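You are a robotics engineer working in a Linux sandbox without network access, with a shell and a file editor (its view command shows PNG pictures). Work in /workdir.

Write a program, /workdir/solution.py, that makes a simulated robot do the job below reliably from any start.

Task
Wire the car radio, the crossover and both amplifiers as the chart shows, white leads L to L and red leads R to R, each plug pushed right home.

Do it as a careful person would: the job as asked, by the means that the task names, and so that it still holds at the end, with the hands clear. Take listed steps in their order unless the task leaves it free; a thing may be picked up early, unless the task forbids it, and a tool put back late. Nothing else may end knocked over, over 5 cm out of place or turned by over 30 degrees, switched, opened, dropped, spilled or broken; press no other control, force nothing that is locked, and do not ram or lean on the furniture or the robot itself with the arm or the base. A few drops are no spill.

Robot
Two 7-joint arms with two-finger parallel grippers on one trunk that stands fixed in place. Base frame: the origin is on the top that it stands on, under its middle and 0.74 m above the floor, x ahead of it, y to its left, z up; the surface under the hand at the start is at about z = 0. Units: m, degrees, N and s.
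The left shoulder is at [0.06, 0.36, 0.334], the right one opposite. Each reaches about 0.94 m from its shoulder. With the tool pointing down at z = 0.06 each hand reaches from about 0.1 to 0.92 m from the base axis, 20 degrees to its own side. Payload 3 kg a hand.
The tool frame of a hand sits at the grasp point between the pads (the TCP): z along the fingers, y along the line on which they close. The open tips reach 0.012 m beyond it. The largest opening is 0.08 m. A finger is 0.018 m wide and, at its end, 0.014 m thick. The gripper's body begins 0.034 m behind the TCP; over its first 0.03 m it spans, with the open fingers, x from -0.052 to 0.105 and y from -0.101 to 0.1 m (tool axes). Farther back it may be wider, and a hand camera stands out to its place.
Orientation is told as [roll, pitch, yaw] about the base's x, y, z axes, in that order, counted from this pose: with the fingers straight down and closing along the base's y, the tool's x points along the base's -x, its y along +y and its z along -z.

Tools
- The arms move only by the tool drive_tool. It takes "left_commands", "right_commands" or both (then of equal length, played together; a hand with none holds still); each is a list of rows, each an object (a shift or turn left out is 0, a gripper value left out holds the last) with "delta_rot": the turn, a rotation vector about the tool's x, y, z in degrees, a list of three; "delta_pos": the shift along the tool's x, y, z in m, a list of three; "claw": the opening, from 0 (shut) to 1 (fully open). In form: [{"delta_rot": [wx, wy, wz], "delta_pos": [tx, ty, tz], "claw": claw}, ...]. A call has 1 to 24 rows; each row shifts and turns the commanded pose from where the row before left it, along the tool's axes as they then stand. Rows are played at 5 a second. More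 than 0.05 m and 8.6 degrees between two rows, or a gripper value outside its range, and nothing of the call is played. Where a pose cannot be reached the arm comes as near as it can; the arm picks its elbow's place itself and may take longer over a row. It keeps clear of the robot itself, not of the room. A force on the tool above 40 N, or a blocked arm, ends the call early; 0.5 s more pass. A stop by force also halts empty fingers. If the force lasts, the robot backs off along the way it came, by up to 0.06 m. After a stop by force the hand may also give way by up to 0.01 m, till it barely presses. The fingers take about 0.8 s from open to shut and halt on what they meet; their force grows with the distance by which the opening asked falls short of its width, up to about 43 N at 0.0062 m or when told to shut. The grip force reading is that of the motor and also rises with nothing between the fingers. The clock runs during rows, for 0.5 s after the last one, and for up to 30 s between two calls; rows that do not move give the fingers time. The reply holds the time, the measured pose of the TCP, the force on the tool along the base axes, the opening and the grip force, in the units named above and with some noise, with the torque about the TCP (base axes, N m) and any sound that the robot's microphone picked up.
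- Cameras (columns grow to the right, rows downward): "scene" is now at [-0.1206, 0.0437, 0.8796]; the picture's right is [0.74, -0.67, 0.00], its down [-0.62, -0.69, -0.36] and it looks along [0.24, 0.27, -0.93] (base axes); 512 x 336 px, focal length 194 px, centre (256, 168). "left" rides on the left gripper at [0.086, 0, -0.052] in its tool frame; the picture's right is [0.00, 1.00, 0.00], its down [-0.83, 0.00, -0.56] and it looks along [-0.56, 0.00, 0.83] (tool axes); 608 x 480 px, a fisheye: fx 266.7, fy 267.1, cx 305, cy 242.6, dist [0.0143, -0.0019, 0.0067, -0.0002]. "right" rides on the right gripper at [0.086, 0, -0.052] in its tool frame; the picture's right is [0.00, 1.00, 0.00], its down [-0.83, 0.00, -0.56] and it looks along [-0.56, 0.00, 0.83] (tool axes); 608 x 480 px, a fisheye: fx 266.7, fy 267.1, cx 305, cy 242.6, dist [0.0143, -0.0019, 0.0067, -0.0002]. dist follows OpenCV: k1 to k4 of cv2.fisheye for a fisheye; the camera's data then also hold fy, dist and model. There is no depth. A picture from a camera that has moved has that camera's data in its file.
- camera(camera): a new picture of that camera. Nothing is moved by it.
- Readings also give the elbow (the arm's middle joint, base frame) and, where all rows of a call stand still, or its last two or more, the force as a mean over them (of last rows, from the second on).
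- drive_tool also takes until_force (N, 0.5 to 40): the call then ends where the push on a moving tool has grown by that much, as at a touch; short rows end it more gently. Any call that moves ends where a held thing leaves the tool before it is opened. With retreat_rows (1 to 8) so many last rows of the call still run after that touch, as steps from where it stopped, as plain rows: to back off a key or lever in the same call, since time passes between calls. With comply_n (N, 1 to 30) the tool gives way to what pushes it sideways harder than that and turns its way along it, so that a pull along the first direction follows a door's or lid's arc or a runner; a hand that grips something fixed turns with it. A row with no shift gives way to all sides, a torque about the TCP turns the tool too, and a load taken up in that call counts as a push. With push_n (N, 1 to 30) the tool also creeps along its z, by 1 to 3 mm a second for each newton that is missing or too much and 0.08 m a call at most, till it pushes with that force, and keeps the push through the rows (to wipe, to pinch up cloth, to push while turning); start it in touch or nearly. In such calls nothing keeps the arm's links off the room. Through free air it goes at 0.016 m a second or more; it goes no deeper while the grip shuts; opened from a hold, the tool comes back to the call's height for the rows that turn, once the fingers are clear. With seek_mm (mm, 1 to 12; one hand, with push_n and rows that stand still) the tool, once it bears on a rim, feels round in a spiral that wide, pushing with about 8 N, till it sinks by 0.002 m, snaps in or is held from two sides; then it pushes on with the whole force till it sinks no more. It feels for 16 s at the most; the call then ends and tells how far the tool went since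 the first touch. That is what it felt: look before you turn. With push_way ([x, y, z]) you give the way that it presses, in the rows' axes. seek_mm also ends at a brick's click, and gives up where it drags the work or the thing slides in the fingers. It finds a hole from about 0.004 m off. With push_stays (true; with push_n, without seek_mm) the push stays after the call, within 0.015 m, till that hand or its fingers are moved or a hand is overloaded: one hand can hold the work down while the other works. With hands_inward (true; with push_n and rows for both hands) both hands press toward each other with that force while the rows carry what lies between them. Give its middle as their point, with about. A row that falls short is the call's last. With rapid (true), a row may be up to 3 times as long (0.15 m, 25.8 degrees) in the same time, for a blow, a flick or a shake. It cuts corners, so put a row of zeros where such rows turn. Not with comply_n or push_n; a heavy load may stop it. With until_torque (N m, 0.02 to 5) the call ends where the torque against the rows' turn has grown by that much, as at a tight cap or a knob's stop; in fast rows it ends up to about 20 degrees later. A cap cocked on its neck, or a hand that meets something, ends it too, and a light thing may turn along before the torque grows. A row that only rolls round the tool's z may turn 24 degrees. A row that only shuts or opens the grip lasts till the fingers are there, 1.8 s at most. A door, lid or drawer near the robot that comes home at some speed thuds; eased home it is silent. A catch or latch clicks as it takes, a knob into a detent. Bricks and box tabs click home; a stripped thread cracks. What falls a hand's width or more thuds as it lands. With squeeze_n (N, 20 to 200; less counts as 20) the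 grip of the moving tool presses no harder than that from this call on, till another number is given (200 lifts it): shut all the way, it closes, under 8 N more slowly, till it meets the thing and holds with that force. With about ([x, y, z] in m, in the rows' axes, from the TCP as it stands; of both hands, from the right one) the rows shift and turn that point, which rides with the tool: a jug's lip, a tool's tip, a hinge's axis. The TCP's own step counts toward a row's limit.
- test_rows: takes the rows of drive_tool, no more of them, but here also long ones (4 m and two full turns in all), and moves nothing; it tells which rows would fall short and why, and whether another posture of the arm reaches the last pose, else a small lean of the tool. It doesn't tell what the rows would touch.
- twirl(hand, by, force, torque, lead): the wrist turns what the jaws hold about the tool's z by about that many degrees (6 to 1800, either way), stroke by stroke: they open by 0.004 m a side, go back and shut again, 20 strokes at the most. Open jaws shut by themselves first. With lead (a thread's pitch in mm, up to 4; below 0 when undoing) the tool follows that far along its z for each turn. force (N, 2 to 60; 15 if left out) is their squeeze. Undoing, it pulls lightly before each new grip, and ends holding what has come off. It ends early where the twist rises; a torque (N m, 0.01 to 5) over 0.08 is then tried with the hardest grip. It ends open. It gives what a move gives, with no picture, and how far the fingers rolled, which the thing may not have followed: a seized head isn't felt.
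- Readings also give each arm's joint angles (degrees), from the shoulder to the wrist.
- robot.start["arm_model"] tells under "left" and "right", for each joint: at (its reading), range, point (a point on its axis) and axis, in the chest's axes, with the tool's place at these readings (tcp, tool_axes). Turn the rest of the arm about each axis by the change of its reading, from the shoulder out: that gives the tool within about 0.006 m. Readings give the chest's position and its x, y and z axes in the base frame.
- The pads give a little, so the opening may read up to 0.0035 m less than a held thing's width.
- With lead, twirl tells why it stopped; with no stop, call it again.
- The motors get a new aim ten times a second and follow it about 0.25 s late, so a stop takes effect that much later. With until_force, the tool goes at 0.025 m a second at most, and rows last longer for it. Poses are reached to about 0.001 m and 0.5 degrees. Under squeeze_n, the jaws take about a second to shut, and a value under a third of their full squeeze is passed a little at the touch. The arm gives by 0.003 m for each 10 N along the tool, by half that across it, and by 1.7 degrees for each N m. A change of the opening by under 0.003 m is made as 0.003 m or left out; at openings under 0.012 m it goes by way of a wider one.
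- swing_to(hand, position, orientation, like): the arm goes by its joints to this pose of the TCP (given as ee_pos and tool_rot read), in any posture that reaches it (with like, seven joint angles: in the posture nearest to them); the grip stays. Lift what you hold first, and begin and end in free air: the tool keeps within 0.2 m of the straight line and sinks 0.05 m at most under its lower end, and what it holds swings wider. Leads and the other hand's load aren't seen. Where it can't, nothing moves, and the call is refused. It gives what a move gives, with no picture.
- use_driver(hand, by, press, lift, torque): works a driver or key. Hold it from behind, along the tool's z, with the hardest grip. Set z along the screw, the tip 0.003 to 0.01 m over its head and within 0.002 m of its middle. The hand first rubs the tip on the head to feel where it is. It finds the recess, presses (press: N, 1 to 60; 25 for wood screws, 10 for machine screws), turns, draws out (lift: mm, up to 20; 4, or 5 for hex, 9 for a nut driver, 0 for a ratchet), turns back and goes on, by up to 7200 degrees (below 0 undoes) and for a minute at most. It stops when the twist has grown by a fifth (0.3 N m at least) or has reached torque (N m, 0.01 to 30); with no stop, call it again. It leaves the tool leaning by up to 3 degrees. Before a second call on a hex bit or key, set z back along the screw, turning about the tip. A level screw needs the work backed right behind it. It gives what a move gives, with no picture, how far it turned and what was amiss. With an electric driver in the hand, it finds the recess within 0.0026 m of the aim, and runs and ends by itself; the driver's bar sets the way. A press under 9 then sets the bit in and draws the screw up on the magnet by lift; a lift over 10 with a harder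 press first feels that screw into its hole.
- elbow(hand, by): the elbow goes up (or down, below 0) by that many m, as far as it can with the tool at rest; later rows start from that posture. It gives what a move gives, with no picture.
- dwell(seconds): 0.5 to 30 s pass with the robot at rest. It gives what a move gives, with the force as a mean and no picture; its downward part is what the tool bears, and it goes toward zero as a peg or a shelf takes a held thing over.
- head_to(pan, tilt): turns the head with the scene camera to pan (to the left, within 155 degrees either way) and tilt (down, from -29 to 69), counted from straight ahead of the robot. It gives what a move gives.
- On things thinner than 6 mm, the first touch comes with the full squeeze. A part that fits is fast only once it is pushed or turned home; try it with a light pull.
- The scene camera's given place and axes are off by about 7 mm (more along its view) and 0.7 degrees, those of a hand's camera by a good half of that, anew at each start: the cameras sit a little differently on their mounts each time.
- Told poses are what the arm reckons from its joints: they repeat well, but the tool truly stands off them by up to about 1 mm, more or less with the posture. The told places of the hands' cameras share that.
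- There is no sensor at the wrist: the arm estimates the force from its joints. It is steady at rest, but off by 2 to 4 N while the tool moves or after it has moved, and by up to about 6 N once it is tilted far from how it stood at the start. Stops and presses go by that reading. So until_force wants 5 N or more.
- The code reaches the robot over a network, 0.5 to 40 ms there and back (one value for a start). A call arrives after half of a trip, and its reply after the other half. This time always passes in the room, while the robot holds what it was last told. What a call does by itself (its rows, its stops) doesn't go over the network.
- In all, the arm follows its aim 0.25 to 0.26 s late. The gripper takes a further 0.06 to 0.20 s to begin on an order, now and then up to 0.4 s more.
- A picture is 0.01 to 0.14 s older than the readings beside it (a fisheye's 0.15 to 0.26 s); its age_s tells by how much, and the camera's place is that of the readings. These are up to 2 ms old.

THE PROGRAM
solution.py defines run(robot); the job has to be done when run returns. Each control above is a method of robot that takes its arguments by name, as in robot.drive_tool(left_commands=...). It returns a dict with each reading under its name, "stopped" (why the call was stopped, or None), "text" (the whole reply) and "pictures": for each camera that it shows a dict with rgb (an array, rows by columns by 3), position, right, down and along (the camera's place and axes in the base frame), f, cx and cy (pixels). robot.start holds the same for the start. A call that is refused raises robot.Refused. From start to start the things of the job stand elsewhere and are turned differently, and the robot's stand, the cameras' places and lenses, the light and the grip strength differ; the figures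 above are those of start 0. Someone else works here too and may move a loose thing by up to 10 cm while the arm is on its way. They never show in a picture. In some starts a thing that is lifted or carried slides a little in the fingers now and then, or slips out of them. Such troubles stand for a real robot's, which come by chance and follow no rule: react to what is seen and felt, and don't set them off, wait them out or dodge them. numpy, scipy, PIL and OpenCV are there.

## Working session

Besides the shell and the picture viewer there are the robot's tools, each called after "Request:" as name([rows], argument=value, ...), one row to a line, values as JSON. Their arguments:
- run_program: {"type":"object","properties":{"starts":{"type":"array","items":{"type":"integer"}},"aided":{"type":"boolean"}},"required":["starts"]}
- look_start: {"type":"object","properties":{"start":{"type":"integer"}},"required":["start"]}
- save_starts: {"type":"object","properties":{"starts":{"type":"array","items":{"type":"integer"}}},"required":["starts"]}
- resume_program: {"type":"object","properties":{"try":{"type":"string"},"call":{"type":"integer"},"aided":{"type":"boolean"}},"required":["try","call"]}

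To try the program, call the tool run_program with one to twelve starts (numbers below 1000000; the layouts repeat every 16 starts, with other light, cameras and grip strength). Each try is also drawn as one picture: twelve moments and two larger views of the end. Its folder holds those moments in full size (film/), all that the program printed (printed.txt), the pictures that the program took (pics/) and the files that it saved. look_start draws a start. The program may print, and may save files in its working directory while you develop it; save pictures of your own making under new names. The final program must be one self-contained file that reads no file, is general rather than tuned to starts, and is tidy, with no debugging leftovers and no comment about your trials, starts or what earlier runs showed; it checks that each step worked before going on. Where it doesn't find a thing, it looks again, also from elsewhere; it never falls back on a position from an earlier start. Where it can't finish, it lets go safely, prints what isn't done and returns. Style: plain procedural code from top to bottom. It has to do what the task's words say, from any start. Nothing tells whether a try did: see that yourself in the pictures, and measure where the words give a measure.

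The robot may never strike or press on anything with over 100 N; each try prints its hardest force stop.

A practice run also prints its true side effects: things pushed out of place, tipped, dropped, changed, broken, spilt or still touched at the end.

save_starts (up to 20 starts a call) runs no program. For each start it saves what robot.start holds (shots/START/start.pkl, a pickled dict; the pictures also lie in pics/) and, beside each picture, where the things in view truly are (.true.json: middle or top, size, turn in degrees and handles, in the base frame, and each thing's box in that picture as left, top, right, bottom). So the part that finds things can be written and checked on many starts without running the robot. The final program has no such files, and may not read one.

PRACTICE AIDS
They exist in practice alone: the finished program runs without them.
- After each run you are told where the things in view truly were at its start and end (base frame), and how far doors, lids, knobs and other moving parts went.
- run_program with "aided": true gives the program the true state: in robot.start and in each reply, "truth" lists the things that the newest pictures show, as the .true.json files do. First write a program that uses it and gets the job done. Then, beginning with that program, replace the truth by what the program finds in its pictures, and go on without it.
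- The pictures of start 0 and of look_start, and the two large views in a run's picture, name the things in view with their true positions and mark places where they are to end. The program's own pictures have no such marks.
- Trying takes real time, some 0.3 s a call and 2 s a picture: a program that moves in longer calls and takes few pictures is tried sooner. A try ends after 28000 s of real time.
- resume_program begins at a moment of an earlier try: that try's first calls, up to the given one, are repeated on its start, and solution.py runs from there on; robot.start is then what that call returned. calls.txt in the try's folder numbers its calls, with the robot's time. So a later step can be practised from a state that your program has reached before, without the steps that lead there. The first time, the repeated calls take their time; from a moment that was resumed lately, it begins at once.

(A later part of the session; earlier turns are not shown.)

```bash
cd /workdir; cat src/50_leads.py
```

```text
# ---------------------------------------------------------------- maps of the table

def ramp(values, low, high):
    return np.clip((values - low) / (high - low), 0.0, 1.0)


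def front_line():
    return min(unit[0] for unit in S["units"].values())


def table_view(picture, corner, extent):
    """A map of the table, a millimetre to the pixel, of what looks white, red or golden against it."""
    rows = int(1000 * min(extent[0], front_line() + 0.012 - corner[0]))
    grid = level_grid(corner, (rows, int(1000 * extent[1])), 0.001, PLUG_RADIUS)
    rgb = np.clip(sample(picture, grid), 0, 255)
    bare = rgb[:int(1000 * (front_line() - 0.003 - corner[0]))].astype(np.uint8)
    table = cv2.medianBlur(np.pad(bare, ((0, 40), (0, 0), (0, 0)), mode="reflect"), 45)[:rows]
    red, green, blue = np.moveaxis(np.log((cv2.GaussianBlur(rgb, (0, 0), 0.7) + 5.0) / (table + 5.0)), -1, 0)
    seen = rgb.max(axis=-1) > 4
    sight = picture["position"][:2] - grid[..., :2]
    for shoulder in SHOULDER.values():
        towards = shoulder - grid[..., :2]
        share = np.clip((towards * sight).sum(-1) / ((sight ** 2).sum(-1) + 1e-9), 0.0, 1.0)
        seen &= np.linalg.norm(towards - share[..., None] * sight, axis=-1) > 0.085
    seen &= (grid[..., 0] < front_line()) | (table.max(axis=-1) > 25)
    maps = {"red": ramp(red - green, 0.28, 0.6),
            "white": ramp(green + 0.6 * np.minimum(red - green, 0.2), 0.16, 0.52) * ramp(green - blue, 0.2, 0.05),
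            "gold": ramp(green - blue, 0.08, 0.28) * ramp(red, 0.05, 0.3),
            "weight": (0.3 / np.linalg.norm(grid - picture["position"], axis=-1)) ** 3}
    view = {name: (values * seen).astype(np.float32) for name, values in maps.items()}
    view["clutter"] = np.minimum(view["red"] + view["white"] + view["gold"], 1.0)
    view.update(corner=np.asarray(corner), camera=picture["position"], picture=picture)
    return view


def read_map(image, corner, points):
    """The values of a map at these points."""
    cells = ((points[..., :2] - corner) * 1000.0).astype(np.float32)
    flat = cells.reshape(-1, cells.shape[-2], 2)
    values = [cv2.remap(image, part[..., 1], part[..., 0], cv2.INTER_LINEAR)
              for part in np.split(flat, range(30000, len(flat), 30000))]
    return np.concatenate(values).reshape(cells.shape[:-1])


def look_up(view, layer, points):
    """What one of the view's maps shows along the lines of sight through these points in the room."""
    camera = view["camera"]
    return read_map(view[layer], view["corner"], camera + (points - camera) * (camera[2] - PLUG_RADIUS) / (camera[2] - points[..., 2:]))


def level_map(views, layer, height):
    """A map of how far all views agree that there is something of this layer at this height."""
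    total, weight = 0.02, 0.05
    for view in views:
        scale = (view["camera"][2] - PLUG_RADIUS) / (view["camera"][2] - height)
        row, column = (view["camera"][:2] - view["corner"]) * 1000.0 * (1.0 - scale)
        values, weights = (cv2.warpAffine(view[name], np.array([[scale, 0, column], [0, scale, row]]), view[name].shape[::-1],
                                          flags=cv2.INTER_LINEAR | cv2.WARP_INVERSE_MAP) for name in (layer, "weight"))
        total, weight = total + values * weights, weight + weights
    return total / weight


def patch(spots, ahead, aside):
    """For each spot the points that lie so many millimetres ahead of it and beside it."""
    ahead, aside = (0.001 * values.ravel() for values in np.meshgrid(ahead, aside))
    forward = unit_vector(spots[:, 3])[:, None]
    points = np.repeat(spots[:, None, :3], len(ahead), axis=1)
    points[..., :2] += forward * ahead[:, None] + forward[..., ::-1] * [-1, 1] * aside[:, None]
    return points


# ---------------------------------------------------------------- finding the plugs

def plug_score(view, colour, spots):
    """How much each spot looks like the middle of a plug's body: about 1 for a plain one."""
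    def mean(layer, ahead, aside):
        return look_up(view, layer, patch(spots, ahead, aside)).mean(axis=1)

    along = (-10.5, -7, -3.5, 0, 3.5, 7, 10.5)
    return (mean(colour, along, (-4.5, -2, 2, 4.5)) - 0.5 * mean(colour, along, (-8.5, 8.5))
            - 0.5 * mean(colour, (14, 17, 21, 25), (-4.5, -2, 2, 4.5)) - 0.3 * mean(colour, (-15, -18), (-6, 6))
            + 0.3 * mean(colour, (-15, -19, -23), (-1, 1)) + 0.6 * mean("gold", (13.5, 15.5, 18, 21), (-2.5, 0, 2.5))
            - 0.3)


def joint_score(views, colour, spots):
    """The plug score over all views, in which the near ones count most."""
    weights = [look_up(view, "weight", spots[:, None, :3])[:, 0] for view in views]
    return sum(weight * plug_score(view, colour, spots) for view, weight in zip(views, weights)) / (sum(weights) + 0.01)


def settled(views, colour, spot, rise):
    """The spot close to this one that looks most like a plug, and its score."""
    steps = np.array(list(itertools.product(range(-2, 3), range(-2, 3), (-rise, 0.0, rise) if rise else (0.0,), range(-2, 3))))
    for size in (1.0, 0.4):
        near = spot + size * steps * [0.0007, 0.0007, 1.0, 3.0]
        scores = joint_score(views, colour, near)
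        spot = near[scores.argmax()]
    return spot, scores.max()


def same_plug(spots, spot):
    """Whether the spots lie on the plug at this spot."""
    offset = spots[..., :2] - spot[:2]
    return ((np.abs(offset @ unit_vector(spot[3])) < 0.022) & (np.abs(offset @ unit_vector(spot[3] + 90.0)) < 0.009)
            & (np.abs(spots[..., 2] - spot[2]) < 0.014))


def plugs_in_view(view, colour):
    """The spots at which one view shows a plug, taken to lie on the table."""
    thick = np.argwhere(cv2.GaussianBlur(view[colour], (0, 0), 3.5)[::2, ::2] > 0.62) * 0.002 + view["corner"]
    spots = np.column_stack([np.repeat(thick, 30, axis=0), np.full(30 * len(thick), PLUG_RADIUS),
                             np.tile(np.arange(0.0, 360.0, 12.0), len(thick))])
    scores = plug_score(view, colour, spots) if len(spots) else np.zeros(0)
    found = []
    while len(scores) and scores.max() > 0.35:
        found.append(spots[scores.argmax()])
        scores[same_plug(spots, found[-1])] = 0.0
    return found


def on_sight_line(view, spot, heights):
    """The spots at these heights that the view shows in the same place as this one."""
    shares = (view["camera"][2] - heights) / (view["camera"][2] - spot[2])
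    return np.column_stack([view["camera"] + shares[:, None] * (spot[:3] - view["camera"]), np.full(len(heights), spot[3])])


def standing_spot(socket):
    """The spot of a plug that is home in this socket."""
    place, yaw = socket_place(socket)
    return np.array([*(place[:2] - BODY_TO_MOUTH * unit_vector(yaw)), place[2], yaw])


def loose_plugs(views, colour):
    """The spots of the plugs of this colour that are not in a socket, the plainest first."""
    found = []
    heights = np.arange(PLUG_RADIUS, 0.065, 0.002)
    for view in views:
        for spot in plugs_in_view(view, colour):
            if abs(spot[1] - view["camera"][1]) < 0.40:
                line = on_sight_line(view, spot, heights)
                found.append(settled(views, colour, line[(joint_score(views, colour, line) - 3.0 * heights).argmax()], 0.002))
    standing = [standing_spot(socket) for socket in S["plugged"] if socket[1] == colour]
    plugs = list(standing)
    for spot, score in sorted(found, key=lambda item: -item[1]):
        if score > 0.33 and (spot[0] < front_line() - 0.002 or spot[2] > 0.05) and not any(same_plug(spot, other) for other in plugs):
            plugs.append(spot)
    return plugs[len(standing):6]


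def seat_gap(views, socket):
    """How far the plug in this socket stands out beyond home, or None if there is none in it."""
    spot, colour = standing_spot(socket), socket[1]
    body = patch(spot[None], range(-14, -1, 2), (-4, -2, 2, 4))
    weights = [look_up(view, "weight", body).mean() for view in views]
    if sum(weight * look_up(view, colour, body).mean() for view, weight in zip(views, weights)) < 0.5 * sum(weights):
        return None
    along, edges = np.arange(-4.0, 20.0, 0.25), 0.0
    for view, weight in zip(views, weights):
        strip = sample(view["picture"], patch(spot[None], along, (-3, -1, 1, 3)).reshape(4, -1, 3)).mean(axis=0)
        signal = strip[:, 0] - strip[:, 1] if colour == "red" else strip[:, 2]
        edges = edges + weight ** 2 * np.correlate(signal, [1.0] * 12 + [-1.0] * 12) / (np.median(signal[:40]) + 5.0)
    return 0.001 * (13.5 - along[12 + edges.argmax()])


# ---------------------------------------------------------------- tracing the cords

def cord_costs(views, colour):
    """For every height a map of what it costs a cord of this colour to run through a place."""
    other = COLOURS[colour == COLOURS[0]]
    for view in views:
        view["likely"] = cv2.GaussianBlur(np.maximum(view[colour], 0.55 * view[other]), (0, 0), 1.0)
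    return np.array([2.0 * ramp(level_map(views, "likely", height), 0.8, 0.0) ** 1.5 + 2.0 * height for height in CORD_HEIGHTS])


def follow_cord(costs, corner, start):
    """Beam search along a cord: for every step the likeliest ends, their costs and their parents."""
    turns, rises = (values.ravel() for values in np.meshgrid([0.0, 3, -3, 7, -7, 12, -12, 20, -20], [0, -1, 1]))
    level_step = CORD_HEIGHTS[1] - CORD_HEIGHTS[0]
    strides = np.sqrt(CORD_STEP ** 2 - (0.7 * rises * level_step) ** 2)
    ends, totals, bends, steps = start[None], np.zeros(1), np.zeros(1), []
    for _ in range(int(1.15 * CORD_LENGTH / CORD_STEP)):
        yaws = ends[:, 3:] + turns
        grown = np.column_stack([(ends[:, None, :2] + strides[:, None] * unit_vector(yaws)).reshape(-1, 2),
                                 np.clip(ends[:, 2:3] + rises * level_step, CORD_HEIGHTS[0], CORD_HEIGHTS[-1]).ravel(), yaws.ravel()])
        cells = np.rint((grown[:, [2, 0, 1]] - [CORD_HEIGHTS[0], *corner]) / [level_step, 0.001, 0.001]).astype(int)
        seen = costs.ravel()[np.ravel_multi_index(cells.T, costs.shape, mode="clip")]
        sums = seen + (totals[:, None] + 0.12 * (turns / 15) ** 2 + 0.25 * ((turns - bends[:, None]) / 10) ** 2 + 0.1 * np.abs(rises)).ravel()
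        order = np.argsort(sums)[:3000]
        kept = order[np.sort(np.unique(np.floor(grown[order] / [0.003, 0.002, 0.005, 9.0]) @ [1e8, 1e5, 1e3, 1.0], return_index=True)[1])[:500]]
        ends, totals, bends = grown[kept], sums[kept], turns[kept % len(turns)]
        steps.append((ends, totals, kept // len(turns)))
    return steps


def cord_path(steps, last, index):
    path = []
    for ends, _, parents in steps[last::-1]:
        path.append(ends[index])
        index = parents[index]
    return np.array(path[::-1])


def cord_start(spot):
    """Where the cord leaves the plug at this spot, and its heading there."""
    return np.array([*(spot[:2] - 0.018 * unit_vector(spot[3])), spot[2], spot[3] + 180.0])


def cord_links(costs, corner, ends):
    """For pairs of these ends the likeliest cord between them, as (cost, path from the first to the second).

    Each end is also given as much of its cord as is plain to see.
    """
    links = {}
    for first, end in enumerate(ends):
        steps = follow_cord(costs, corner, cord_start(end["spot"]))
        sure = [step for step, (_, totals, _) in enumerate(steps[:int(CORD_LENGTH / CORD_STEP)]) if totals[0] < 6 + 0.35 * step]
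        end["cord"] = cord_path(steps, max(sure, default=0), 0)
        for second, other in enumerate(ends):
            goal = cord_start(other["spot"])
            for step in range(int(0.8 * CORD_LENGTH / CORD_STEP), len(steps) * (second != first)):
                tips, totals, _ = steps[step]
                sums = (totals + (((tips[:, :3] - goal[:3]) / [0.004, 0.004, 0.008]) ** 2).sum(axis=1)
                        + (wrap(tips[:, 3] - goal[3] + 180.0) / 20) ** 2 + (((step + 1) * CORD_STEP - CORD_LENGTH) / 0.012) ** 2)
                if sums.min() < links.get((first, second), (LOST_CORD,))[0]:
                    path = cord_path(steps, step, sums.argmin())
                    links[first, second] = sums.min(), path
                    links[second, first] = sums.min(), path[::-1] + [0.0, 0.0, 0.0, 180.0]
    return links


def pairings(items):
    if not items:
        yield []
    for k in range(1, len(items)):
        for rest in pairings(items[1:k] + items[k + 1:]):
            yield [(items[0], items[k])] + rest


def partner_of(socket):
    return next((link[link[0] == socket[0]], socket[1]) for link in CHART if socket[0] in link)


def unlikeness(first, second):
    """What speaks against two ends being of one lead, apart from the cords."""
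    cost = 0.0
    for end, other in ((first, second), (second, first)):
        if end and end["socket"]:
            partner = partner_of(end["socket"])
            if (other and other["socket"]) != (partner if partner in S["plugged"] else None):
                cost += 20.0
    if first and second:
        now = np.array([first["spot"][:2], second["spot"][:2]])
        if any(np.abs(now - before).max() < 0.008 or np.abs(now[::-1] - before).max() < 0.008 for before in S["pairs seen"]):
            cost -= 20.0
    return cost


def trace_leads(views):
    """The leads, each with its two ends. An end has a spot, a cord and perhaps a socket; it is None if it was not seen."""
    leads = []
    for colour in COLOURS:
        ends = [{"spot": standing_spot(socket), "socket": socket} for socket in S["plugged"] if socket[1] == colour]
        ends += [{"spot": spot, "socket": None} for spot in loose_plugs(views, colour)]
        links = cord_links(cord_costs(views, colour), views[0]["corner"], ends)
        ends += [None] * (6 - len(ends))
        ranked = sorted((sum(links.get(pair, (LOST_CORD,))[0] + unlikeness(ends[pair[0]], ends[pair[1]])
                             for pair in pairs), pairs) for pairs in pairings(list(range(6))))
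        for first, second in ranked[0][1]:
            for pair in ((first, second), (second, first)):
                if pair in links:
                    ends[pair[0]]["cord"] = links[pair][1]
            rival = min(cost for cost, pairs in ranked if (first, second) not in pairs)
            leads.append({"colour": colour, "ends": (ends[first], ends[second]), "margin": rival - ranked[0][0],
                          "cost": links.get((first, second), (LOST_CORD,))[0]})
    return leads
```

```bash
cd /workdir; cat dev/debug.py dev/watch.py dev/lg.sh dev/e9.py dev/mkstate.py dev/u6.py dev/notes.py dev/rounds.py
```

```text
import pickle, time
np.set_printoptions(suppress=True, linewidth=200)
DBG = {"round": 0, "notes": [], "expect": None}
def log(*a):
    with open("log.txt", "a") as f: print("   ", *a, file=f)
def note(hand, hold, socket):
    DBG["notes"].append((photograph(hand), hold, socket, dict(S["units"]), DBG["round"])); pickle.dump(DBG["notes"], open("notes.pkl", "wb"))
def show(views, leads, plan):
    DBG["round"] += 1
    st = {k: v for k, v in S.items() if k not in ("robot", "reply")} | {"pictures": [v["picture"] for v in views], "calls": getattr(S["robot"], "calls", 0)}
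    pickle.dump(st, open("state%02d.pkl" % DBG["round"], "wb"))
    corner = views[0]["corner"]; grid = level_grid(corner, (410, 1140), 0.001, 0.006)
    nearest = np.argmin([np.linalg.norm(grid - v["picture"]["position"], axis=-1) for v in views], axis=0)
    im = np.choose(nearest[..., None], [sample(v["picture"], grid) for v in views])
    im = (255 * (np.clip(im, 0, 255) / 255) ** 0.7).astype(np.uint8).copy()
    px = lambda q: np.ascontiguousarray(np.round((np.asarray(q)[..., :2] - corner) * 1000).astype(np.int32)[..., ::-1])
    pt = lambda q: tuple(px(q).tolist())
    for k, lead in enumerate(leads):
        col = [(0, 0, 255), (0, 200, 255), (255, 0, 255)][k % 3]
        for end in lead["ends"]:
            if end and not end["socket"]: cv2.circle(im, pt(end["spot"][:2] + 0.03 * unit_vector(end["spot"][3])), 3, col, -1)
        for end in lead["ends"][:1] if lead["cost"] < LOST_CORD else lead["ends"]:
            if end:
                for q in end["cord"][::2]: cv2.circle(im, pt(q), 1, col, -1)
    if DBG["expect"] is not None:
        cv2.circle(im, pt(DBG["expect"]), 14, (255, 255, 255), 1); DBG["expect"] = None
    text = "%d t=%d c=%d in=%d" % (DBG["round"], S["reply"]["clock"], st["calls"], len(S["plugged"]))
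    if plan:
        g = plan["grip"]; spot = g["pose"][None, [0, 1, 2, 5]]
        cv2.polylines(im, [px(patch(spot, (-9, 9), (-25, 25))[0][[0, 1, 3, 2]])], True, (0, 255, 0) if g["hand"] == "left" else (255, 128, 0), 2)
        cv2.arrowedLine(im, pt(g["pose"]), pt(plan["goal"]), (255, 255, 0), 1, tipLength=0.05)
        if "expect" in plan:
            DBG["expect"] = plan["expect"]
            cv2.arrowedLine(im, *[pt(q) for q in patch(plan["expect"][None], (-20, 25), (0,))[0]], (0, 0, 255), 2, tipLength=0.3)
        text += " %s %s b%.2f %s %s cost %.1f %s %s %s" % (g["hand"], g["kind"], g["behind"], g["pose"][[0, 1, 2, 5]].round(3).tolist(), g["style"].tolist(), plan["cost"],
                                                      "PLUG" if plan["plugs in"] else "clear" if "clears" in plan else "shift", "/".join(plan["job"]["socket"]), plan["goal"][[0, 1, 5]].round(2).tolist())
    cv2.putText(im, text, (5, 16), 0, 0.5, (255, 255, 0), 1)
    cv2.imwrite("round%02d.png" % DBG["round"], im[..., ::-1])
    with open("log.txt", "a") as f:
        print(text, "|", " ".join("%s%d/%d" % (l["colour"][0], l["cost"], l["margin"]) for l in leads), file=f)

import pickle, re, time
np.set_printoptions(suppress=True, linewidth=200)
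def log(*a):
    with open("log.txt", "a") as f: print("   ", *a, file=f)
class Watched:
    def __init__(self, robot):
        self.robot, self.start, self.Refused, self.press, self.calls = robot, robot.start, robot.Refused, 0, 0
    def __getattr__(self, name):
        def call(**kw):
            try:
                r = getattr(self.robot, name)(**kw)
            except self.Refused as e:
                log("  !", name, "refused", str(e)[:150]); raise
            self.calls += 1
            m = re.search(r"trunk or arm so far: (\d+)", r["text"])
            tag = "  ! call %d t=%s %s" % (self.calls, r.get("clock"), name)
            if m and int(m.group(1)) > self.press:
                self.press = int(m.group(1)); log(tag, "ARM PRESS", self.press, r.get("left_ee_pos"), r.get("right_ee_pos"), r.get("left_joint angles"), r.get("right_joint angles"))
            if r.get("heard") and "snap" not in str(r["heard"]): log(tag, "heard", r["heard"])
            if r.get("stopped") and "as much as was asked" not in r["stopped"]: log(tag, r["stopped"][:130])
            for line in r["text"].split("\n"):
                if "out of reach" in line or "fall short" in line: log(tag, line[:190])
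            return r
        return call
real_run = run
def run(robot):
    real_run(Watched(robot))
#!/bin/bash
# compact log
grep -v "close score\|gaps\|took \|commanded pose is now the measured one$" $1/log.txt | sed -E 's/the commanded pose.*//; s/\(the readings are from after the stop\)//; s/ hand out of reach, approached as far as the arm can//; s/; another posture.*//; s/\.0([],])/\1/g; s/  +/ /g; s/the force on the tool //' | awk '/^ ?push/{ if ($0 ~ /\*/) next } {print}' | cut -c1-${2:-170}

def truth_of(hand, tag):
    S["robot"].dwell(seconds=0.5); r = S["robot"].camera(camera=hand); here = pose_of(hand)
    T = r["truth"]; T = T["things"] if isinstance(T, dict) else T
    t = min((t for t in T if "plug" in t["name"]), key=lambda t: np.linalg.norm(np.array(t["centre"][:2]) - here[:2]))
    log(tag, "z %.4f" % here[2], "plug z", t["centre"][2], "tilt", t.get("tilt"), "w", reading(hand, "width"), "g", reading(hand, "gripper_force"), "f", reading(hand, "force")[2])
    return t
def run(robot):
    S.update(STATE); S.update(robot=robot, reply=robot.start)
    for hand, spot, firsts in (("left", np.array([0.28, 0.117, 0.006, -30.0]), (0.0185, 0.0175, 0.0195)), ("right", np.array([0.156, -0.059, 0.006, 83.0]), (0.0165, 0.0175, 0.0185, 0.0195, 0.0205))):
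        make_room(hand, [spot[1]])
        pose = make_pose(hand, [*spot[:2], 0.0125], spot[3])
        move(hand, route(hand, pose_of(hand), raised(pose, 0.09)), opening=0.022)
        t = truth_of(hand, "hover"); pose[:2] = t["centre"][:2]
        for first in firsts:
            move(hand, [raised(pose, first + 0.01)], step=0.02); move(hand, [raised(pose, first)], step=0.004)
            drive(hand, [{"claw": 0.0}], squeeze_n=20); truth_of(hand, "shut %s" % first)
            t0 = S["reply"]["clock"]
            drive(hand, [{}] * 6, push_n=18); log("   ", S["reply"]["clock"] - t0, S["reply"]["stopped"], pose_of(hand).round(4), reading(hand, "force"))
            drive(hand, [{}], squeeze_n=200)
            truth_of(hand, "  pressed")
            move(hand, [raised(pose, 0.05)], step=0.02); truth_of(hand, "  lifted")
            move(hand, [raised(pose, 0.018)], step=0.008)
            drive(hand, [{"claw": 0.022 / 0.08}]); move(hand, [raised(pose, 0.05)], step=0.02); t = truth_of(hand, "  released"); pose[:2] = t["centre"][:2]
        go_aloft(hand, lookout(hand, station(hand)))
import sys,pickle,numpy as np
np.set_printoptions(precision=7,legacy='1.25')
st=pickle.load(open(sys.argv[1],'rb')); st.pop('pictures'); print('# calls',st.pop('calls',0),file=sys.stderr)
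if len(sys.argv)>2: st.update(failures=[],misses=[])
print('from numpy import array\nSTATE =',repr(st))
exec(open('dev/u4.py').read().split("if __name__")[0])
def scene(P):
    middle=S['units']['crossover'][1]; S.setdefault('pairs seen',[]); S.setdefault('clearings',0)
    views=[table_view(p,(0.03,middle-0.62),(0.4,1.14)) for p in P]
    leads=trace_leads(views); map_obstacles(views,leads)
    for lead in leads:
        for end in lead['ends']:
            if end and not end['socket']: end['grips']=grips_at(lead,'plug',end['spot'])
    return views,leads
if __name__=='__main__':
  ims=[]
  for f in sys.argv[1:]:
    if f.endswith('pkl'): P=state(f)
    else: P=[p for p in load(f) if p['position'][2]>0.2][-3:]; S.update(plugged=[],failures=[],misses=[])
    views,leads=scene(P); t=time.time(); im=mosaic(P); corner=views[0]['corner']
    px = lambda q: np.ascontiguousarray(np.round((np.asarray(q)[..., :2] - corner) * 1000).astype(np.int32)[..., ::-1])
    out=[]; left=list(leads); n=0
    while True:
        C=courses(left)
        if not C: break
        c=C[0]; n+=1; t1=time.time(); pl=plans_for(c); 
        harm=sum(harm_to(o['lead'],c) for o in c['rivals'])
        out.append('%s%s h%.1f e%s'%(c['lead']['colour'][0],c['jobs'][0]['socket'][0],harm,'/'.join('%.1f'%j['effort'] for j in c['jobs']))+(' none' if not pl else '' if pl[0]['plugs in'] else ' %s%.1f'%('C' if pl[0].get('clears') else 'S',pl[0]['cost'])))
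        cv2.polylines(im,[px(finished_loop(c['jobs'][0]['socket']))],False,(120,120,120),1)
        for j in c['jobs']:
            if j['end']: cv2.putText(im,'%d'%n,tuple(px(j['end']['spot'][:2]+0.04*unit_vector(j['end']['spot'][3])).tolist()),0,0.7,(0,255,255),2)
        if pl:
            p=pl[0]; g=p['grip']; cv2.polylines(im,[px(patch(g['pose'][None,[0,1,2,5]],(-9,9),(-25,25))[0][[0,1,3,2]])],True,(0,255,0) if g['hand']=='left' else (255,128,0),2)
            if not p['plugs in']:
                cv2.arrowedLine(im,tuple(px(g['pose']).tolist()),tuple(px(p['goal']).tolist()),(255,255,0),2,tipLength=0.08)
                cv2.arrowedLine(im,*[tuple(q.tolist()) for q in px(patch(p['expect'][None],(-20,25),(0,))[0])],(0,0,255),3,tipLength=0.3)
        S['plugged']+=[j['socket'] for j in c['jobs']]; left=[l for l in left if l is not c['lead']]
        keep=list(S['plugged']); S['plugged']=[]; map_obstacles(views,left) if left else 0
        for lead in left:
            for end in lead['ends']:
                if end and not end['socket']: end['grips']=grips_at(lead,'plug',end['spot'])
        S['plugged']=keep
    print(f[5:17],'%.0fs'%(time.time()-t),' | '.join(out)); cv2.putText(im,f[5:17],(5,30),0,1,(255,255,0),2)
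    ims.append(cv2.resize(im,None,fx=0.7,fy=0.7,interpolation=cv2.INTER_AREA))
  save('tmp/a.png',tile(ims,2))
exec(open('dev/off.py').read())
# notes.py dir rounds...
D=sys.argv[1]; N=pickle.load(open(D+'/notes.pkl','rb')); want=[int(a) for a in sys.argv[2:]]; ims=[]
for p,hold,socket,units,rnd in N:
    if want and rnd not in want: continue
    S['units']=units; pose=p['pose']; A=axes_of(pose); mouth,yaw=socket_place(socket); fw=np.array([*unit_vector(yaw),0])
    mid=pose[:3]+A@hold['place']; tip=mid+0.025*fw
    c=project(p,mid+0.015*fw); x0,y0=int(c[0])-60,int(c[1])-75
    im=gam(cv2.resize(np.pad(p['rgb'],((100,100),(100,100),(0,0)))[y0+100:y0+250,x0+100:x0+220],None,fx=2.6,fy=2.6,interpolation=cv2.INTER_CUBIC),0.7).copy()
    for q,col in ((tip,(0,255,0)),(mouth,(0,255,255)),(mid,(0,0,255))):
        cv2.circle(im,tuple(np.round((project(p,q)-[x0,y0]+0.5)*2.6-0.5).astype(int).tolist()),2,col,-1)
    cv2.putText(im,'%d %s %s'%(rnd,socket[0],'rev' if hold['reverse'] else ''),(3,18),0,0.6,(255,255,0),2); ims.append(im)
save('tmp/a.png',tile(ims,5))
import sys,cv2,numpy as np
# rounds.py dir y0 y1 scale cols rounds...
D,y0,y1,sc,cols=sys.argv[1],int(sys.argv[2]),int(sys.argv[3]),float(sys.argv[4]),int(sys.argv[5])
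ims=[]
for r in sys.argv[6:]:
    im=cv2.imread(f'{D}/round{int(r):02d}.png')[:,y0:y1].copy()
    if y0>0: im[:24]=im[24:48]; cv2.putText(im,r,(5,20),0,0.7,(0,255,255),2)
    ims.append(cv2.resize(im,None,fx=sc,fy=sc,interpolation=cv2.INTER_AREA if sc<1 else cv2.INTER_CUBIC))
h,w=ims[0].shape[:2]; M=np.zeros(((len(ims)+cols-1)//cols*h,cols*w,3),np.uint8)
for k,i in enumerate(ims): M[k//cols*h:k//cols*h+h,k%cols*w:k%cols*w+w]=i
cv2.imwrite('tmp/a.png',M)
```

```bash
cd /workdir; dev/lg.sh runs/020_start7 200
```

```text
1 t=61 c=46 in=0 left plug b0.00 [0.262, 0.061, 0.012, -99] [0, 0, 0, 0] cost 0.1 PLUG low/red [0.36, 0.17, -0] | w5/141 w6/140 w13/140 r5/149 r4/149 r4/149
2 t=110 c=88 in=1 right plug b0.00 [0.226, 0.086, 0.012, 94.8] [0, 180, 0, 0] cost 0.3 PLUG bass/red [0.36, -0.15, 180.47] | w5/176 w17/175 w6/175 r7/168 r4/168 r4/168
3 t=176 c=130 in=2 right cord b0.29 [0.335, 0.245, 0.014, 48.8] [0, -15, -9, 0] cost 3.0 shift high/white [0.3, 0.38, 18.8] | w6/175 w4/177 w17/175 r8/182 r6/185 r8/182
 no grip [ 0.0003 0.0001 0.0033 -0.3 -0.1 -0.1 ] 0.0156 stopped in row 4 (right hand): changed by as much as was asked; 
4 t=205 c=151 in=2 right cord b0.25 [0.369, 0.269, 0.012, 1.8] [0, 0, 0, 0] cost 3.1 shift high/white [0.33, 0.29, -28.2] | w4/170 w7/167 w24/167 r9/191 r5/180 r13/180
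5 t=242 c=175 in=2 right plug b0.00 [0.365, 0.368, 0.015, 259.2] [0, 0, 0, 5] cost 3.1 shift radio/red [0.22, 0.09, 259.2] | w5/162 w8/159 w11/159 r8/179 r5/185 r9/179
 no grip [-0.0009 0.0001 0.0125 0.2 0. 0.3 ] 0.0219 stopped in row 4 (right hand): changed by as much as was asked; 
6 t=281 c=198 in=2 right plug b0.00 [0.365, 0.368, 0.015, 79.8] [0, 180, 0, -5] cost 4.0 shift radio/red [0.2, 0.07, 139.8] | w5/185 w9/184 w6/184 r8/193 r4/184 r10/184
 no grip [-0.0011 0.0008 0.0093 -0.2 -0.1 -0.2 ] 0.0216 stopped in row 4 (right hand): changed by as much as was asked; 
7 t=312 c=219 in=2 right plug b0.00 [0.365, 0.368, 0.015, 89.8] [0, 190, 0, -5] cost 5.0 shift radio/red [0.2, 0.07, 149.8] | w7/181 w5/183 w11/181 r9/195 r11/183 r4/183
8 t=345 c=244 in=2 left cord b0.22 [0.327, 0.674, 0.012, -125.4] [0, 0, 0, 0] cost 2.8 shift in/white [0.13, 0.7, -65.4] | w4/181 w7/178 w13/178 r8/181 r10/161 r7/161
 ! call 252 t=369.4 drive_tool stopped in row 16 (left hand): passed its limit at 40 N ; the commande
 carry ended stopped in row 16 (left hand): passed its limit at 40 N ; 
9 t=389 c=271 in=2 left plug b0.00 [0.319, 0.577, 0.012, -36] [0, 0, 0, 0] cost 0.0 PLUG in/white [0.36, 0.37, -0] | w10/165 w5/170 w4/165 r7/198 r7/184 r7/184
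10 t=444 c=314 in=3 left plug b0.00 [0.36, 0.689, 0.012, 60] [0, 0, 0, 0] cost 0.1 PLUG radio/white [0.36, 0.53, -0.09] | w6/164 w5/167 w8/164 r8/202 r7/182 r10/182
11 t=501 c=356 in=4 right cord b0.13 [0.295, 0.296, 0.012, 140] [0, 0, 0, 0] cost 3.5 shift radio/red [0.22, 0.08, -10] | w8/198 w5/181 w12/181 r8/190 r11/181 r6/181
12 t=541 c=382 in=4 right plug b0.00 [0.262, 0.214, 0.012, 60] [0, 0, 0, 0] cost 0.3 PLUG high/white [0.36, 0.29, -0] | w8/200 w5/163 w10/163 r11/98 r8/163 r8/98
13 t=592 c=422 in=5 right plug b0.00 [0.349, 0.289, 0.014, 34] [-0.004, -20, -9, 0] cost 1.1 PLUG treble/white [0.36, 0.07, 0.1] | w9/218 w11/162 w5/162 r11/94 r14/155 r9/94
 ! call 429 t=602.6 drive_tool heard pop
 push -30.3:2 -30.1:8 -30.0:11
 seek None [2.5 1.8 5.6] 
 push -29.1:4 -28.9:10
 seek None [ 6.8 -1.7 7.4] 
 push -24.7:4 -24.3:10 -23.6:13 -21.7:15 -18.3:14 -15.9:12 -12.5:10 -9.7:3
 seek None [21.9 6.8 0.7] 
 push -9.7:2
 carry ended None [ 0.351 0.288 0.03 -0.6 -9.4 35.1 ] 0.0111
14 t=725 c=490 in=4 left cord b0.04 [0.35, 0.106, 0.055, 14.8] [0, 0, 0, 0] cost 3.2 shift radio/red [0.28, 0.04, -15.2] | w8/131 w4/95 w80/95 r9/130 r9/90 r80/90
 no grip [-0.0002 0.0003 -0.0007 0. -0.1 0. ] 0.0 None
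15 t=761 c=514 in=4 right cord b0.29 [0.38, 0.258, 0.014, 190.4] [0, 0, 12, 0] cost 2.9 shift radio/red [0.36, 0.29, 190.4] | w8/131 w5/87 w80/87 r10/68 r8/71 r80/68
 ! call 518 t=773.9 drive_tool heard thud
16 t=798 c=534 in=4 right plug b0.00 [0.366, 0.236, 0.016, 75] [-0.004, 0, 0, -8] cost 3.3 shift in/red [0.32, 0.24, 15] | w9/196 w5/160 w14/160 r12/72 r8/91 r80/72
 no grip [-0.0006 0.0002 0.0112 0.1 -0.1 -0.1 ] 0.0219 stopped in row 4 (right hand): changed by as much as was asked; 
17 t=832 c=555 in=4 left cord b0.07 [0.291, 0.051, 0.012, -180.6] [0, 0, 0, 0] cost 3.8 shift radio/red [0.26, 0.1, -150.6] | w8/218 w4/181 w13/181 r12/95 r7/112 r80/95
18 t=875 c=582 in=4 left plug b0.00 [0.193, 0.043, 0.015, -100.2] [-0.004, 0, 0, 5] cost 1.3 PLUG radio/red [0.36, 0.5, -0.09] | w8/198 w5/162 w12/162 r8/72 r80/72 r5/94
 ! call 626 t=None test_rows right hand would fall short: row 7, 8 (row 7: the arm would meet the other arm; short by 0.001 m and 4.0 degrees
 not in reach right [ 0.305 0.227 0.041 0. 0. 91.913] [ 0.308 0.358 0.021 0. 0. -28.087]
19 t=938 c=627 in=5 right cord b0.17 [0.305, 0.227, 0.041, 256.913] [0, -15, 0, 0] cost 5.3 shift in/red [0.31, 0.36, 136.91] | w8/222 w4/186 w8/186 r9/97 r9/97 r8/162
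 ! call 639 t=965.7 drive_tool heard pop
20 t=980 c=652 in=4 | w8/219 w4/183 w12/183 r8/131 r7/92 r80/92
 push -30.9:5 -30.8:12
21 t=1017 c=678 in=4 right cord b0.07 [0.353, -0, 0.012, -10.8] [0, 15, 0, 0] cost 2.3 shift bass/white [0.26, -0, 79.2] | w8/223 w8/186 w5/186 r8/151 r6/113 r80/113
 ! call 683 t=1029.1 drive_tool stopped in row 4 (right hand): passed its limit at 40 N ; the commande
22 t=1052 c=701 in=4 right cord b0.28 [0.205, 0.051, 0.012, 78.8] [0, 180, 0, 0] cost 2.4 shift bass/white [0.12, -0.06, 168.8] | w8/220 w5/183 w11/183 r9/150 r9/110 r80/110
23 t=1092 c=727 in=4 right cord b0.05 [0.237, 0.086, 0.012, 33.2] [0, 0, 0, 0] cost 1.6 shift treble/white [0.19, 0.13, 33.2] | w8/203 w5/146 w7/146 r8/151 r8/111 r80/111
24 t=1133 c=753 in=4 right plug b0.00 [0.284, 0.288, 0.012, 149.8] [0, 10, 0, 0] cost 3.4 clear in/red [0.28, 0.33, 29.8] | w8/203 w6/165 w8/165 r8/151 r8/111 r80/111
25 t=1176 c=779 in=4 right plug b0.00 [0.153, 0.112, 0.012, 19.8] [0, 0, 0, 0] cost 0.3 PLUG high/white [0.36, 0.29, -0] | w10/222 w6/186 w7/186 r8/192 r10/151 r18/151
26 t=1227 c=820 in=5 left plug b0.00 [0.268, 0.154, 0.014, -93] [0, 0, 0, -2.5] cost 0.6 PLUG treble/white [0.36, 0.07, 0.1] | w8/210 w20/153 w5/153 r8/196 r9/171 r18/171
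27 t=1291 c=864 in=6 left cord b0.27 [0.346, -0.271, 0.012, -127.8] [0, 0, 0, 0] cost 2.6 shift high/red [0.34, -0.23, -127.8] | w8/226 w12/201 w5/201 r8/199 r5/171 r22/171
 ! call 893 t=None test_rows left hand would fall short: row 13, 14, 15 (row 13: the arm would meet the other arm; short by 0.014 m and 24.0 degrees
 not in reach left [ 0.322 -0.313 0.012 0. 0. -91. ] [ 0.128 -0.068 0.021 0. 0. -241. ]
28 t=1352 c=894 in=6 left cord b0.23 [0.324, -0.273, 0.012, -91] [0, 180, 0, 0] cost 3.1 shift treble/red [0.11, -0.02, -181] | w8/225 w12/221 w5/221 r9/130 r80/77 r22/77
 ! call 923 t=None test_rows right hand would fall short: row 7, 8, 9, 10, 11, 12 (row 7: the arm would meet the other arm; short by 0.037 m and 0.0 degrees
 not in reach right [ 0.064 0.148 0.014 0. 12. 8.2 ] [ 0.152 0.086 0.021 0. 12. 8.2 ]
 ! call 924 t=None test_rows right hand would fall short: row 7 (row 7: the arm would meet the other arm; short by 0.01 m and 0.0 degrees
 not in reach right [0.098 0.129 0.012 0. 0. 2.2 ] [0.186 0.068 0.021 0. 0. 2.2 ]
 ! call 925 t=None test_rows right hand would fall short: row 7, 8, 9 (row 7: the arm would meet the other arm; short by 0.044 m and 0.0 degrees
 not in reach right [ 0.064 0.148 0.014 0. -12. 188.2 ] [ 0.152 0.086 0.021 0. -12. 188.2 ]
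29 t=1411 c=926 in=6 right cord b0.14 [0.087, 0.102, 0.012, 196] [0, 210, 0, 0] cost 2.8 shift high/red [0.19, 0.06, 196] | w8/227 w13/222 w4/222 r8/131 r80/79 r20/79
30 t=1461 c=955 in=6 left cord b0.11 [0.225, 0.064, 0.012, 4.2] [0, 0, 0, 0] cost 2.1 shift high/red [0.2, 0.02, 4.2] | w7/226 w13/220 w6/220 r8/183 r8/151 r19/151
31 t=1503 c=982 in=6 left plug b0.00 [0.303, 0.027, 0.012, -10.2] [0, 0, 0, 0] cost 0.1 PLUG high/red [0.36, 0.26, -0] | w7/223 w13/218 w8/218 r8/205 r6/151 r22/151
32 t=1558 c=1024 in=7 right plug b0.00 [0.112, 0.187, 0.014, 150.2] [0, -10, -9, 0] cost 0.9 PLUG treble/red [0.36, 0.04, 0.1] | w8/226 w13/220 w5/220 r8/151 r80/80 r19/80
33 t=1606 c=1066 in=8 left cord b0.10 [0.347, 0.348, 0.044, 36.8] [0, 0, 12, 0] cost 3.8 shift radio/red [0.23, 0.6, -23.2] | w9/225 w14/219 w5/219 r8/181 r69/129 r20/129
34 t=1642 c=1091 in=8 left cord b0.04 [0.282, 0.573, 0.012, -43.8] [0, 0, 0, 0] cost 2.5 shift radio/red [0.27, 0.6, -13.8] | w10/223 w14/219 w6/219 r8/202 r68/144 r6/144
35 t=1686 c=1117 in=8 right plug b0.00 [0.309, 0.375, 0.012, -28.2] [0, 0, 0, 0] cost 4.2 PLUG in/red [0.36, 0.34, -0] | w12/222 w14/220 w5/220 r8/203 r66/145 r7/145
 push -24.3:0 -22.6:0 -20.4:0 -18.8:1 -18.5:3 -17.0:6 -16.3:8 -16.1:13 -15.9:15
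 seek None [11.6 0.1 -0. ] stopped in row 3 (right hand): it sank and bears again, or is held from two sides; 
 push -14.9:2 -14.8:6 -14.5:10
 seek None [12.3 -0.4 -5.8] 
 push -13.7:3 -13.4:6 -12.6:9 -11.0:9 -10.7:12
 seek None [12.5 -0.1 2.7] stopped in row 3 (right hand): it sank and bears again, or is held from two sides; 
 push -14.0:3 -13.9:7 -13.2:10 -12.7:13 -11.2:15 -11.0:18 -10.8:22
 ! call 1194 t=None test_rows right hand would fall short: row 5, 6, 7, 8, 9, 10 (row 5: the arm would meet the other arm; short by 0.029 m and 12.0 degrees
 not in reach right [ 0.208 0.349 0.014 0. -12. 196.2 ] [ 0.22 0.289 0.021 0. -12. 196.2 ]
36 t=1810 c=1195 in=8 left plug b0.00 [0.299, 0.604, 0.012, 57] [-0.004, 0, 0, 0] cost 5.2 PLUG radio/red [0.36, 0.5, -0.09] | w20/213 w15/219 w5/213 r9/193 r69/133 r17/133
 push -29.3:0 -26.9:0 -25.0:0 -23.9:2 -23.8:6 -23.7:10
 seek None [ 8.2 -0.8 5.6] 
 push -22.6:7 -22.5:11
 seek None [15.5 1.1 7.5] stopped in row 3 (left hand): it sank and bears again, or is held from two sides; 
 push -15.4:6 -15.3:11
 seek None [ 9.8 -0. -5.4] stopped in row 3 (left hand): it sank and bears again, or is held from two sides; 
 push -21.1:4 -21.0:10
37 t=1921 c=1259 in=8 left plug b0.00 [0.309, 0.375, 0.015, 27.8] [0, 20, 12, 2.5] cost 4.0 PLUG in/red [0.36, 0.34, -0] | w26/208 w14/220 w4/208 r9/201 r69/153 r17/153
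38 t=1977 c=1300 in=9 left plug b0.00 [0.288, 0.614, 0.012, 93] [0, 0, 0, 0] cost 1.0 PLUG radio/red [0.36, 0.5, -0.09] | w17/217 w13/221 w5/217 r7/203 r68/157 r14/157
39 t=2043 c=1345 in=10 left cord b0.27 [0.258, -0.152, 0.012, -96] [0, 0, 0, 0] cost 1.9 shift low/white [0.11, -0.16, -156] | w15/219 w15/219 w5/219 r9/200 r70/178 r11/178
40 t=2089 c=1372 in=10 right cord b0.04 [0.225, -0.039, 0.012, 55.8] [0, 0, 0, 0] cost 1.6 shift bass/white [0.17, -0.04, 25.8] | w16/199 w13/201 w4/199 r9/201 r68/199 r11/199
41 t=2126 c=1398 in=10 right plug b0.00 [0.2, -0.021, 0.012, 36] [0, 0, 0, 0] cost 0.1 PLUG bass/white [0.36, -0.12, 0.47] | w15/124 w14/125 w80/124 r8/204 r66/202 r11/202
42 t=2189 c=1441 in=11 left plug b0.00 [0.184, 0.025, 0.012, -102] [0, 180, 0, 0] cost 0.2 PLUG low/white [0.36, 0.21, -180] | w14/218 w12/220 w6/218 r8/194 r76/191 r12/191
43 t=2240 c=1479 in=12 | w15/235 w12/102 w9/102 r8/199 r71/196 r11/196
```

```bash
cd /workdir; dev/lg.sh runs/020_start12 200; ls runs/020_start12 | head -20; du -sh runs; df -h . | tail -1
```

```text
1 t=66 c=49 in=0 left cord b0.21 [0.318, -0.291, 0.012, -129.8] [0, 180, 0, 0] cost 1.8 shift bass/red [0.13, -0.16, -189.8] | w5/74 w9/70 w80/70 r7/147 r5/147 r4/148
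2 t=126 c=78 in=0 right plug b0.00 [0.318, 0.369, 0.014, 94.8] [0, 180, 0, -2.5] cost 2.3 shift radio/red [0.28, 0.11, 124.8] | w8/111 w7/112 w80/111 r7/159 r4/162 r12/159
 ! call 103 t=None test_rows right hand would fall short: row 5, 6, 7, 8, 9 (row 5: the arm would meet the other arm; short by 0.047 m and 20.0 degrees
 not in reach right [ 0.255 0.372 0.012 0. 0. 210. ] [ 0.337 0.354 0.021 0. 0. 210. ]
3 t=168 c=104 in=0 right cord b0.15 [0.344, 0.366, 0.012, 170] [0, 30, 0, 0] cost 3.2 shift in/red [0.33, 0.36, 230] | w7/112 w80/85 w14/85 r8/91 r5/114 r80/91
4 t=205 c=129 in=0 left cord b0.23 [0.311, 0.531, 0.012, -156.2] [0, 0, 0, 0] cost 3.3 clear in/white [0.11, 0.7, -96.2] | w8/111 w8/91 w80/91 r5/94 r6/113 r80/94
 ! call 134 t=220.1 drive_tool stopped in row 4 (left hand): passed its limit at 40 N ; the commanded
 ! call 137 t=230.0 drive_tool stopped in row 16 (left hand): passed its limit at 40 N ; the commande
 carry ended stopped in row 16 (left hand): passed its limit at 40 N ; 
5 t=257 c=157 in=0 left plug b0.00 [0.292, 0.166, 0.012, -100.8] [0, 0, 0, 0] cost 0.7 PLUG radio/red [0.36, 0.5, -0.14] | w8/111 w80/94 w5/94 r4/161 r4/170 r14/161
6 t=313 c=198 in=1 right plug b0.00 [0.256, 0.307, 0.012, 103] [-0.004, 160, 0, 0] cost 1.7 PLUG in/red [0.36, 0.34, 179.94] | w8/111 w80/111 w6/113 r6/161 r5/168 r12/161
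 no grip [-0.0003 0.0004 0.0032 0. -0.1 0.1 ] 0.0221 stopped in row 4 (right hand): changed by as much as was asked; 
7 t=351 c=221 in=1 right cord b0.05 [0.233, 0.341, 0.014, 127.2] [0, 180, -12, 0] cost 2.4 shift in/red [0.25, 0.36, 127.2] | w7/112 w80/112 w5/114 r6/179 r6/179 r14/179
 no grip [-0.0003 -0.0004 0.0022 -0.2 0. 0.3 ] 0.016 None
 ! call 229 t=365.2 drive_tool right: row 12 (row 12: the arm would meet the other arm; short by 0.007 m and 3.0 degrees)
8 t=383 c=243 in=1 right plug b0.00 [0.257, 0.307, 0.012, 114.2] [-0.004, 170, 0, 0] cost 2.5 PLUG in/red [0.36, 0.34, 179.94] | w7/112 w80/112 w5/114 r6/180 r6/180 r12/180
 no grip [-0.0003 -0.0003 0.0032 -0.1 0.1 0.1 ] 0.0221 stopped in row 4 (right hand): changed by as much as was asked; 
9 t=419 c=266 in=1 right cord b0.07 [0.223, 0.354, 0.015, 132] [0, 180, -24, 0] cost 2.8 shift in/red [0.24, 0.38, 132] | w8/111 w80/111 w5/114 r6/113 r5/114 r80/113
 ! call 278 t=439.5 drive_tool right: row 10 (row 10: the arm would meet the other arm; short by 0.004 m and 2.0 degrees)
10 t=459 c=292 in=1 right plug b0.00 [0.282, 0.33, 0.012, 130.8] [0, 180, 0, 0] cost 0.5 PLUG in/red [0.36, 0.34, 179.94] | w7/112 w80/112 w5/114 r6/157 r5/168 r15/157
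11 t=508 c=332 in=2 left cord b0.08 [0.237, 0.612, 0.012, -7.8] [0, 0, 0, 0] cost 1.8 shift in/white [0.25, 0.65, -7.8] | w7/112 w80/112 w6/113 r8/200 r5/183 r10/183
12 t=543 c=356 in=2 left plug b0.00 [0.321, 0.634, 0.012, -1.8] [0, 0, 0, 0] cost 0.0 PLUG in/white [0.36, 0.37, -0.06] | w8/111 w5/94 w80/94 r8/151 r4/115 r80/115
13 t=594 c=397 in=3 left plug b0.00 [0.336, 0.596, 0.014, 37.2] [0, 0, 0, -2.5] cost 0.3 PLUG radio/white [0.36, 0.53, -0.14] | w7/92 w8/111 w80/92 r9/215 r4/180 r15/180
14 t=652 c=440 in=4 left plug b0.47 [0.353, 0.147, 0.015, -127.8] [0, 0, 0, 5] cost 4.1 shift treble/white [0.25, -0.26, -7.8] | w8/131 w8/111 w80/111 r9/217 r5/181 r12/181
 ! call 452 t=679.3 drive_tool left: row 2 (row 2: the arm would meet the other arm; short by 0.022 m and 0.0 degrees)
 ! call 453 t=680.0 drive_tool left: row 1 (row 1: the arm would meet the other arm; short by 0.044 m and 0.0 degrees)
15 t=713 c=470 in=4 left plug b0.00 [0.25, -0.263, 0.012, -49.2] [0, 0, 0, 0] cost 0.3 PLUG bass/white [0.36, -0.12, 0.13] | w8/202 w8/93 w8/93 r10/212 r5/176 r17/176
16 t=775 c=514 in=5 right plug b0.00 [0.251, 0.123, 0.012, 100.8] [0, 0, 0, 0] cost 0.3 PLUG low/white [0.36, 0.21, -0.06] | w8/223 w8/162 w8/162 r10/214 r5/179 r15/179
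17 t=820 c=554 in=6 right plug b0.00 [0.337, -0.171, 0.012, -3] [0, 0, 0, 0] cost 0.1 PLUG bass/red [0.36, -0.15, 0.13] | w8/223 w9/202 w7/202 r9/215 r4/179 r15/179
18 t=879 c=597 in=7 left plug b0.00 [0.338, -0.249, 0.012, -14.8] [0, 20, 0, 0] cost 0.5 PLUG low/red [0.36, 0.17, -0.06] | w7/227 w8/227 w4/227 r10/211 r18/156 r4/156
19 t=933 c=639 in=8 right plug b0.00 [0.135, 0.111, 0.012, 70.2] [0, 180, 0, 0] cost 0.3 PLUG treble/red [0.36, 0.04, 180.06] | w8/225 w10/223 w5/223 r10/224 r24/189 r5/189
20 t=993 c=679 in=9 left plug b0.00 [0.168, 0.06, 0.012, -160.8] [0, 0, 0, 0] cost 0.7 PLUG high/red [0.36, 0.26, -0.06] | w8/225 w12/221 w5/221 r9/218 r26/202 r11/202
 ! call 721 t=None test_rows left hand would fall short: row 10 (row 10: the arm would meet the other arm; short by 0.086 m and 0.0 degrees
 not in reach left [ 0.1 -0.177 0.014 0. -9. -128. ] [ 0.194 -0.156 0.021 0. -9. -128. ]
21 t=1053 c=722 in=10 left cord b0.31 [0.117, -0.143, 0.012, -112] [0, 0, 0, 0] cost 2.4 shift high/white [0.24, -0.21, -112] | w8/226 w15/219 w4/219 r10/169 r24/107 r80/107
22 t=1097 c=749 in=10 right cord b0.06 [0.242, -0.098, 0.012, 91.8] [0, 0, 0, 0] cost 1.9 shift treble/white [0.21, -0.02, 91.8] | w8/204 w15/197 w6/197 r9/190 r23/129 r80/129
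23 t=1151 c=777 in=10 left cord b0.27 [0.155, -0.155, 0.012, -64.2] [0, 0, 0, 0] cost 1.7 shift treble/white [0.14, -0.16, -64.2] | w8/203 w18/193 w8/193 r9/190 r28/171 r80/171
24 t=1208 c=805 in=10 left cord b0.11 [0.109, -0.084, 0.012, -253.8] [0, 0, 0, 0] cost 2.1 shift high/white [0.22, 0, -253.8] | w8/205 w16/198 w5/198 r9/190 r24/175 r80/175
25 t=1266 c=836 in=10 left plug b0.00 [0.191, 0.106, 0.014, -254] [0, 10, -9, 0] cost 1.6 PLUG high/white [0.36, 0.29, -0.06] | w7/143 w16/134 w68/134 r10/189 r25/174 r80/174
 push -25.4:0 -23.0:0 -21.2:1 -19.6:2 -19.6:8 -19.5:14
 seek None [10. -0.2 4.3] stopped in row 3 (left hand): it sank and bears again, or is held from two sides; 
 push -17.3:4 -16.9:10 -16.9:16
 seek None [ 9.5 -0.2 -0.9] stopped in row 3 (left hand): it sank and bears again, or is held from two sides; 
 push -17.6:4 -17.0:9 -17.0:15 -16.9:22
 seek None [ 9.8 -0.1 8.4] 
 push -17.4:4 -17.1:9 -17.0:15
26 t=1405 c=910 in=10 left cord b0.05 [0.204, 0.062, 0.033, -228.2] [0, 0, 0, 0] cost 2.5 shift high/white [0.23, 0.08, -228.2] | w8/198 w16/189 w13/189 r9/190 r25/126 r80/126
27 t=1444 c=937 in=10 right plug b0.00 [0.168, 0.084, 0.012, 193.2] [0, 0, 0, 0] cost 0.2 PLUG treble/white [0.36, 0.07, 0.06] | w8/198 w15/191 w12/191 r10/189 r26/125 r80/125
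28 t=1507 c=980 in=11 right plug b0.00 [0.265, 0.102, 0.014, 64] [-0.004, -20, -9, 0] cost 5.3 PLUG high/white [0.36, 0.29, -0.06] | w8/151 w17/142 w80/142 r9/190 r28/171 r80/171
29 t=1548 c=1018 in=12 | w7/172 w17/162 w80/162 r9/190 r31/122 r80/122
calls.txt
film
film.png
log.txt
notes.pkl
pics
printed.txt
round01.png
round02.png
round03.png
round04.png
round05.png
round06.png
round07.png
round08.png
round09.png
round10.png
round11.png
round12.png
round13.png
1.9G	runs
/dev/vda        252G  3.3G   78G   5% /
```

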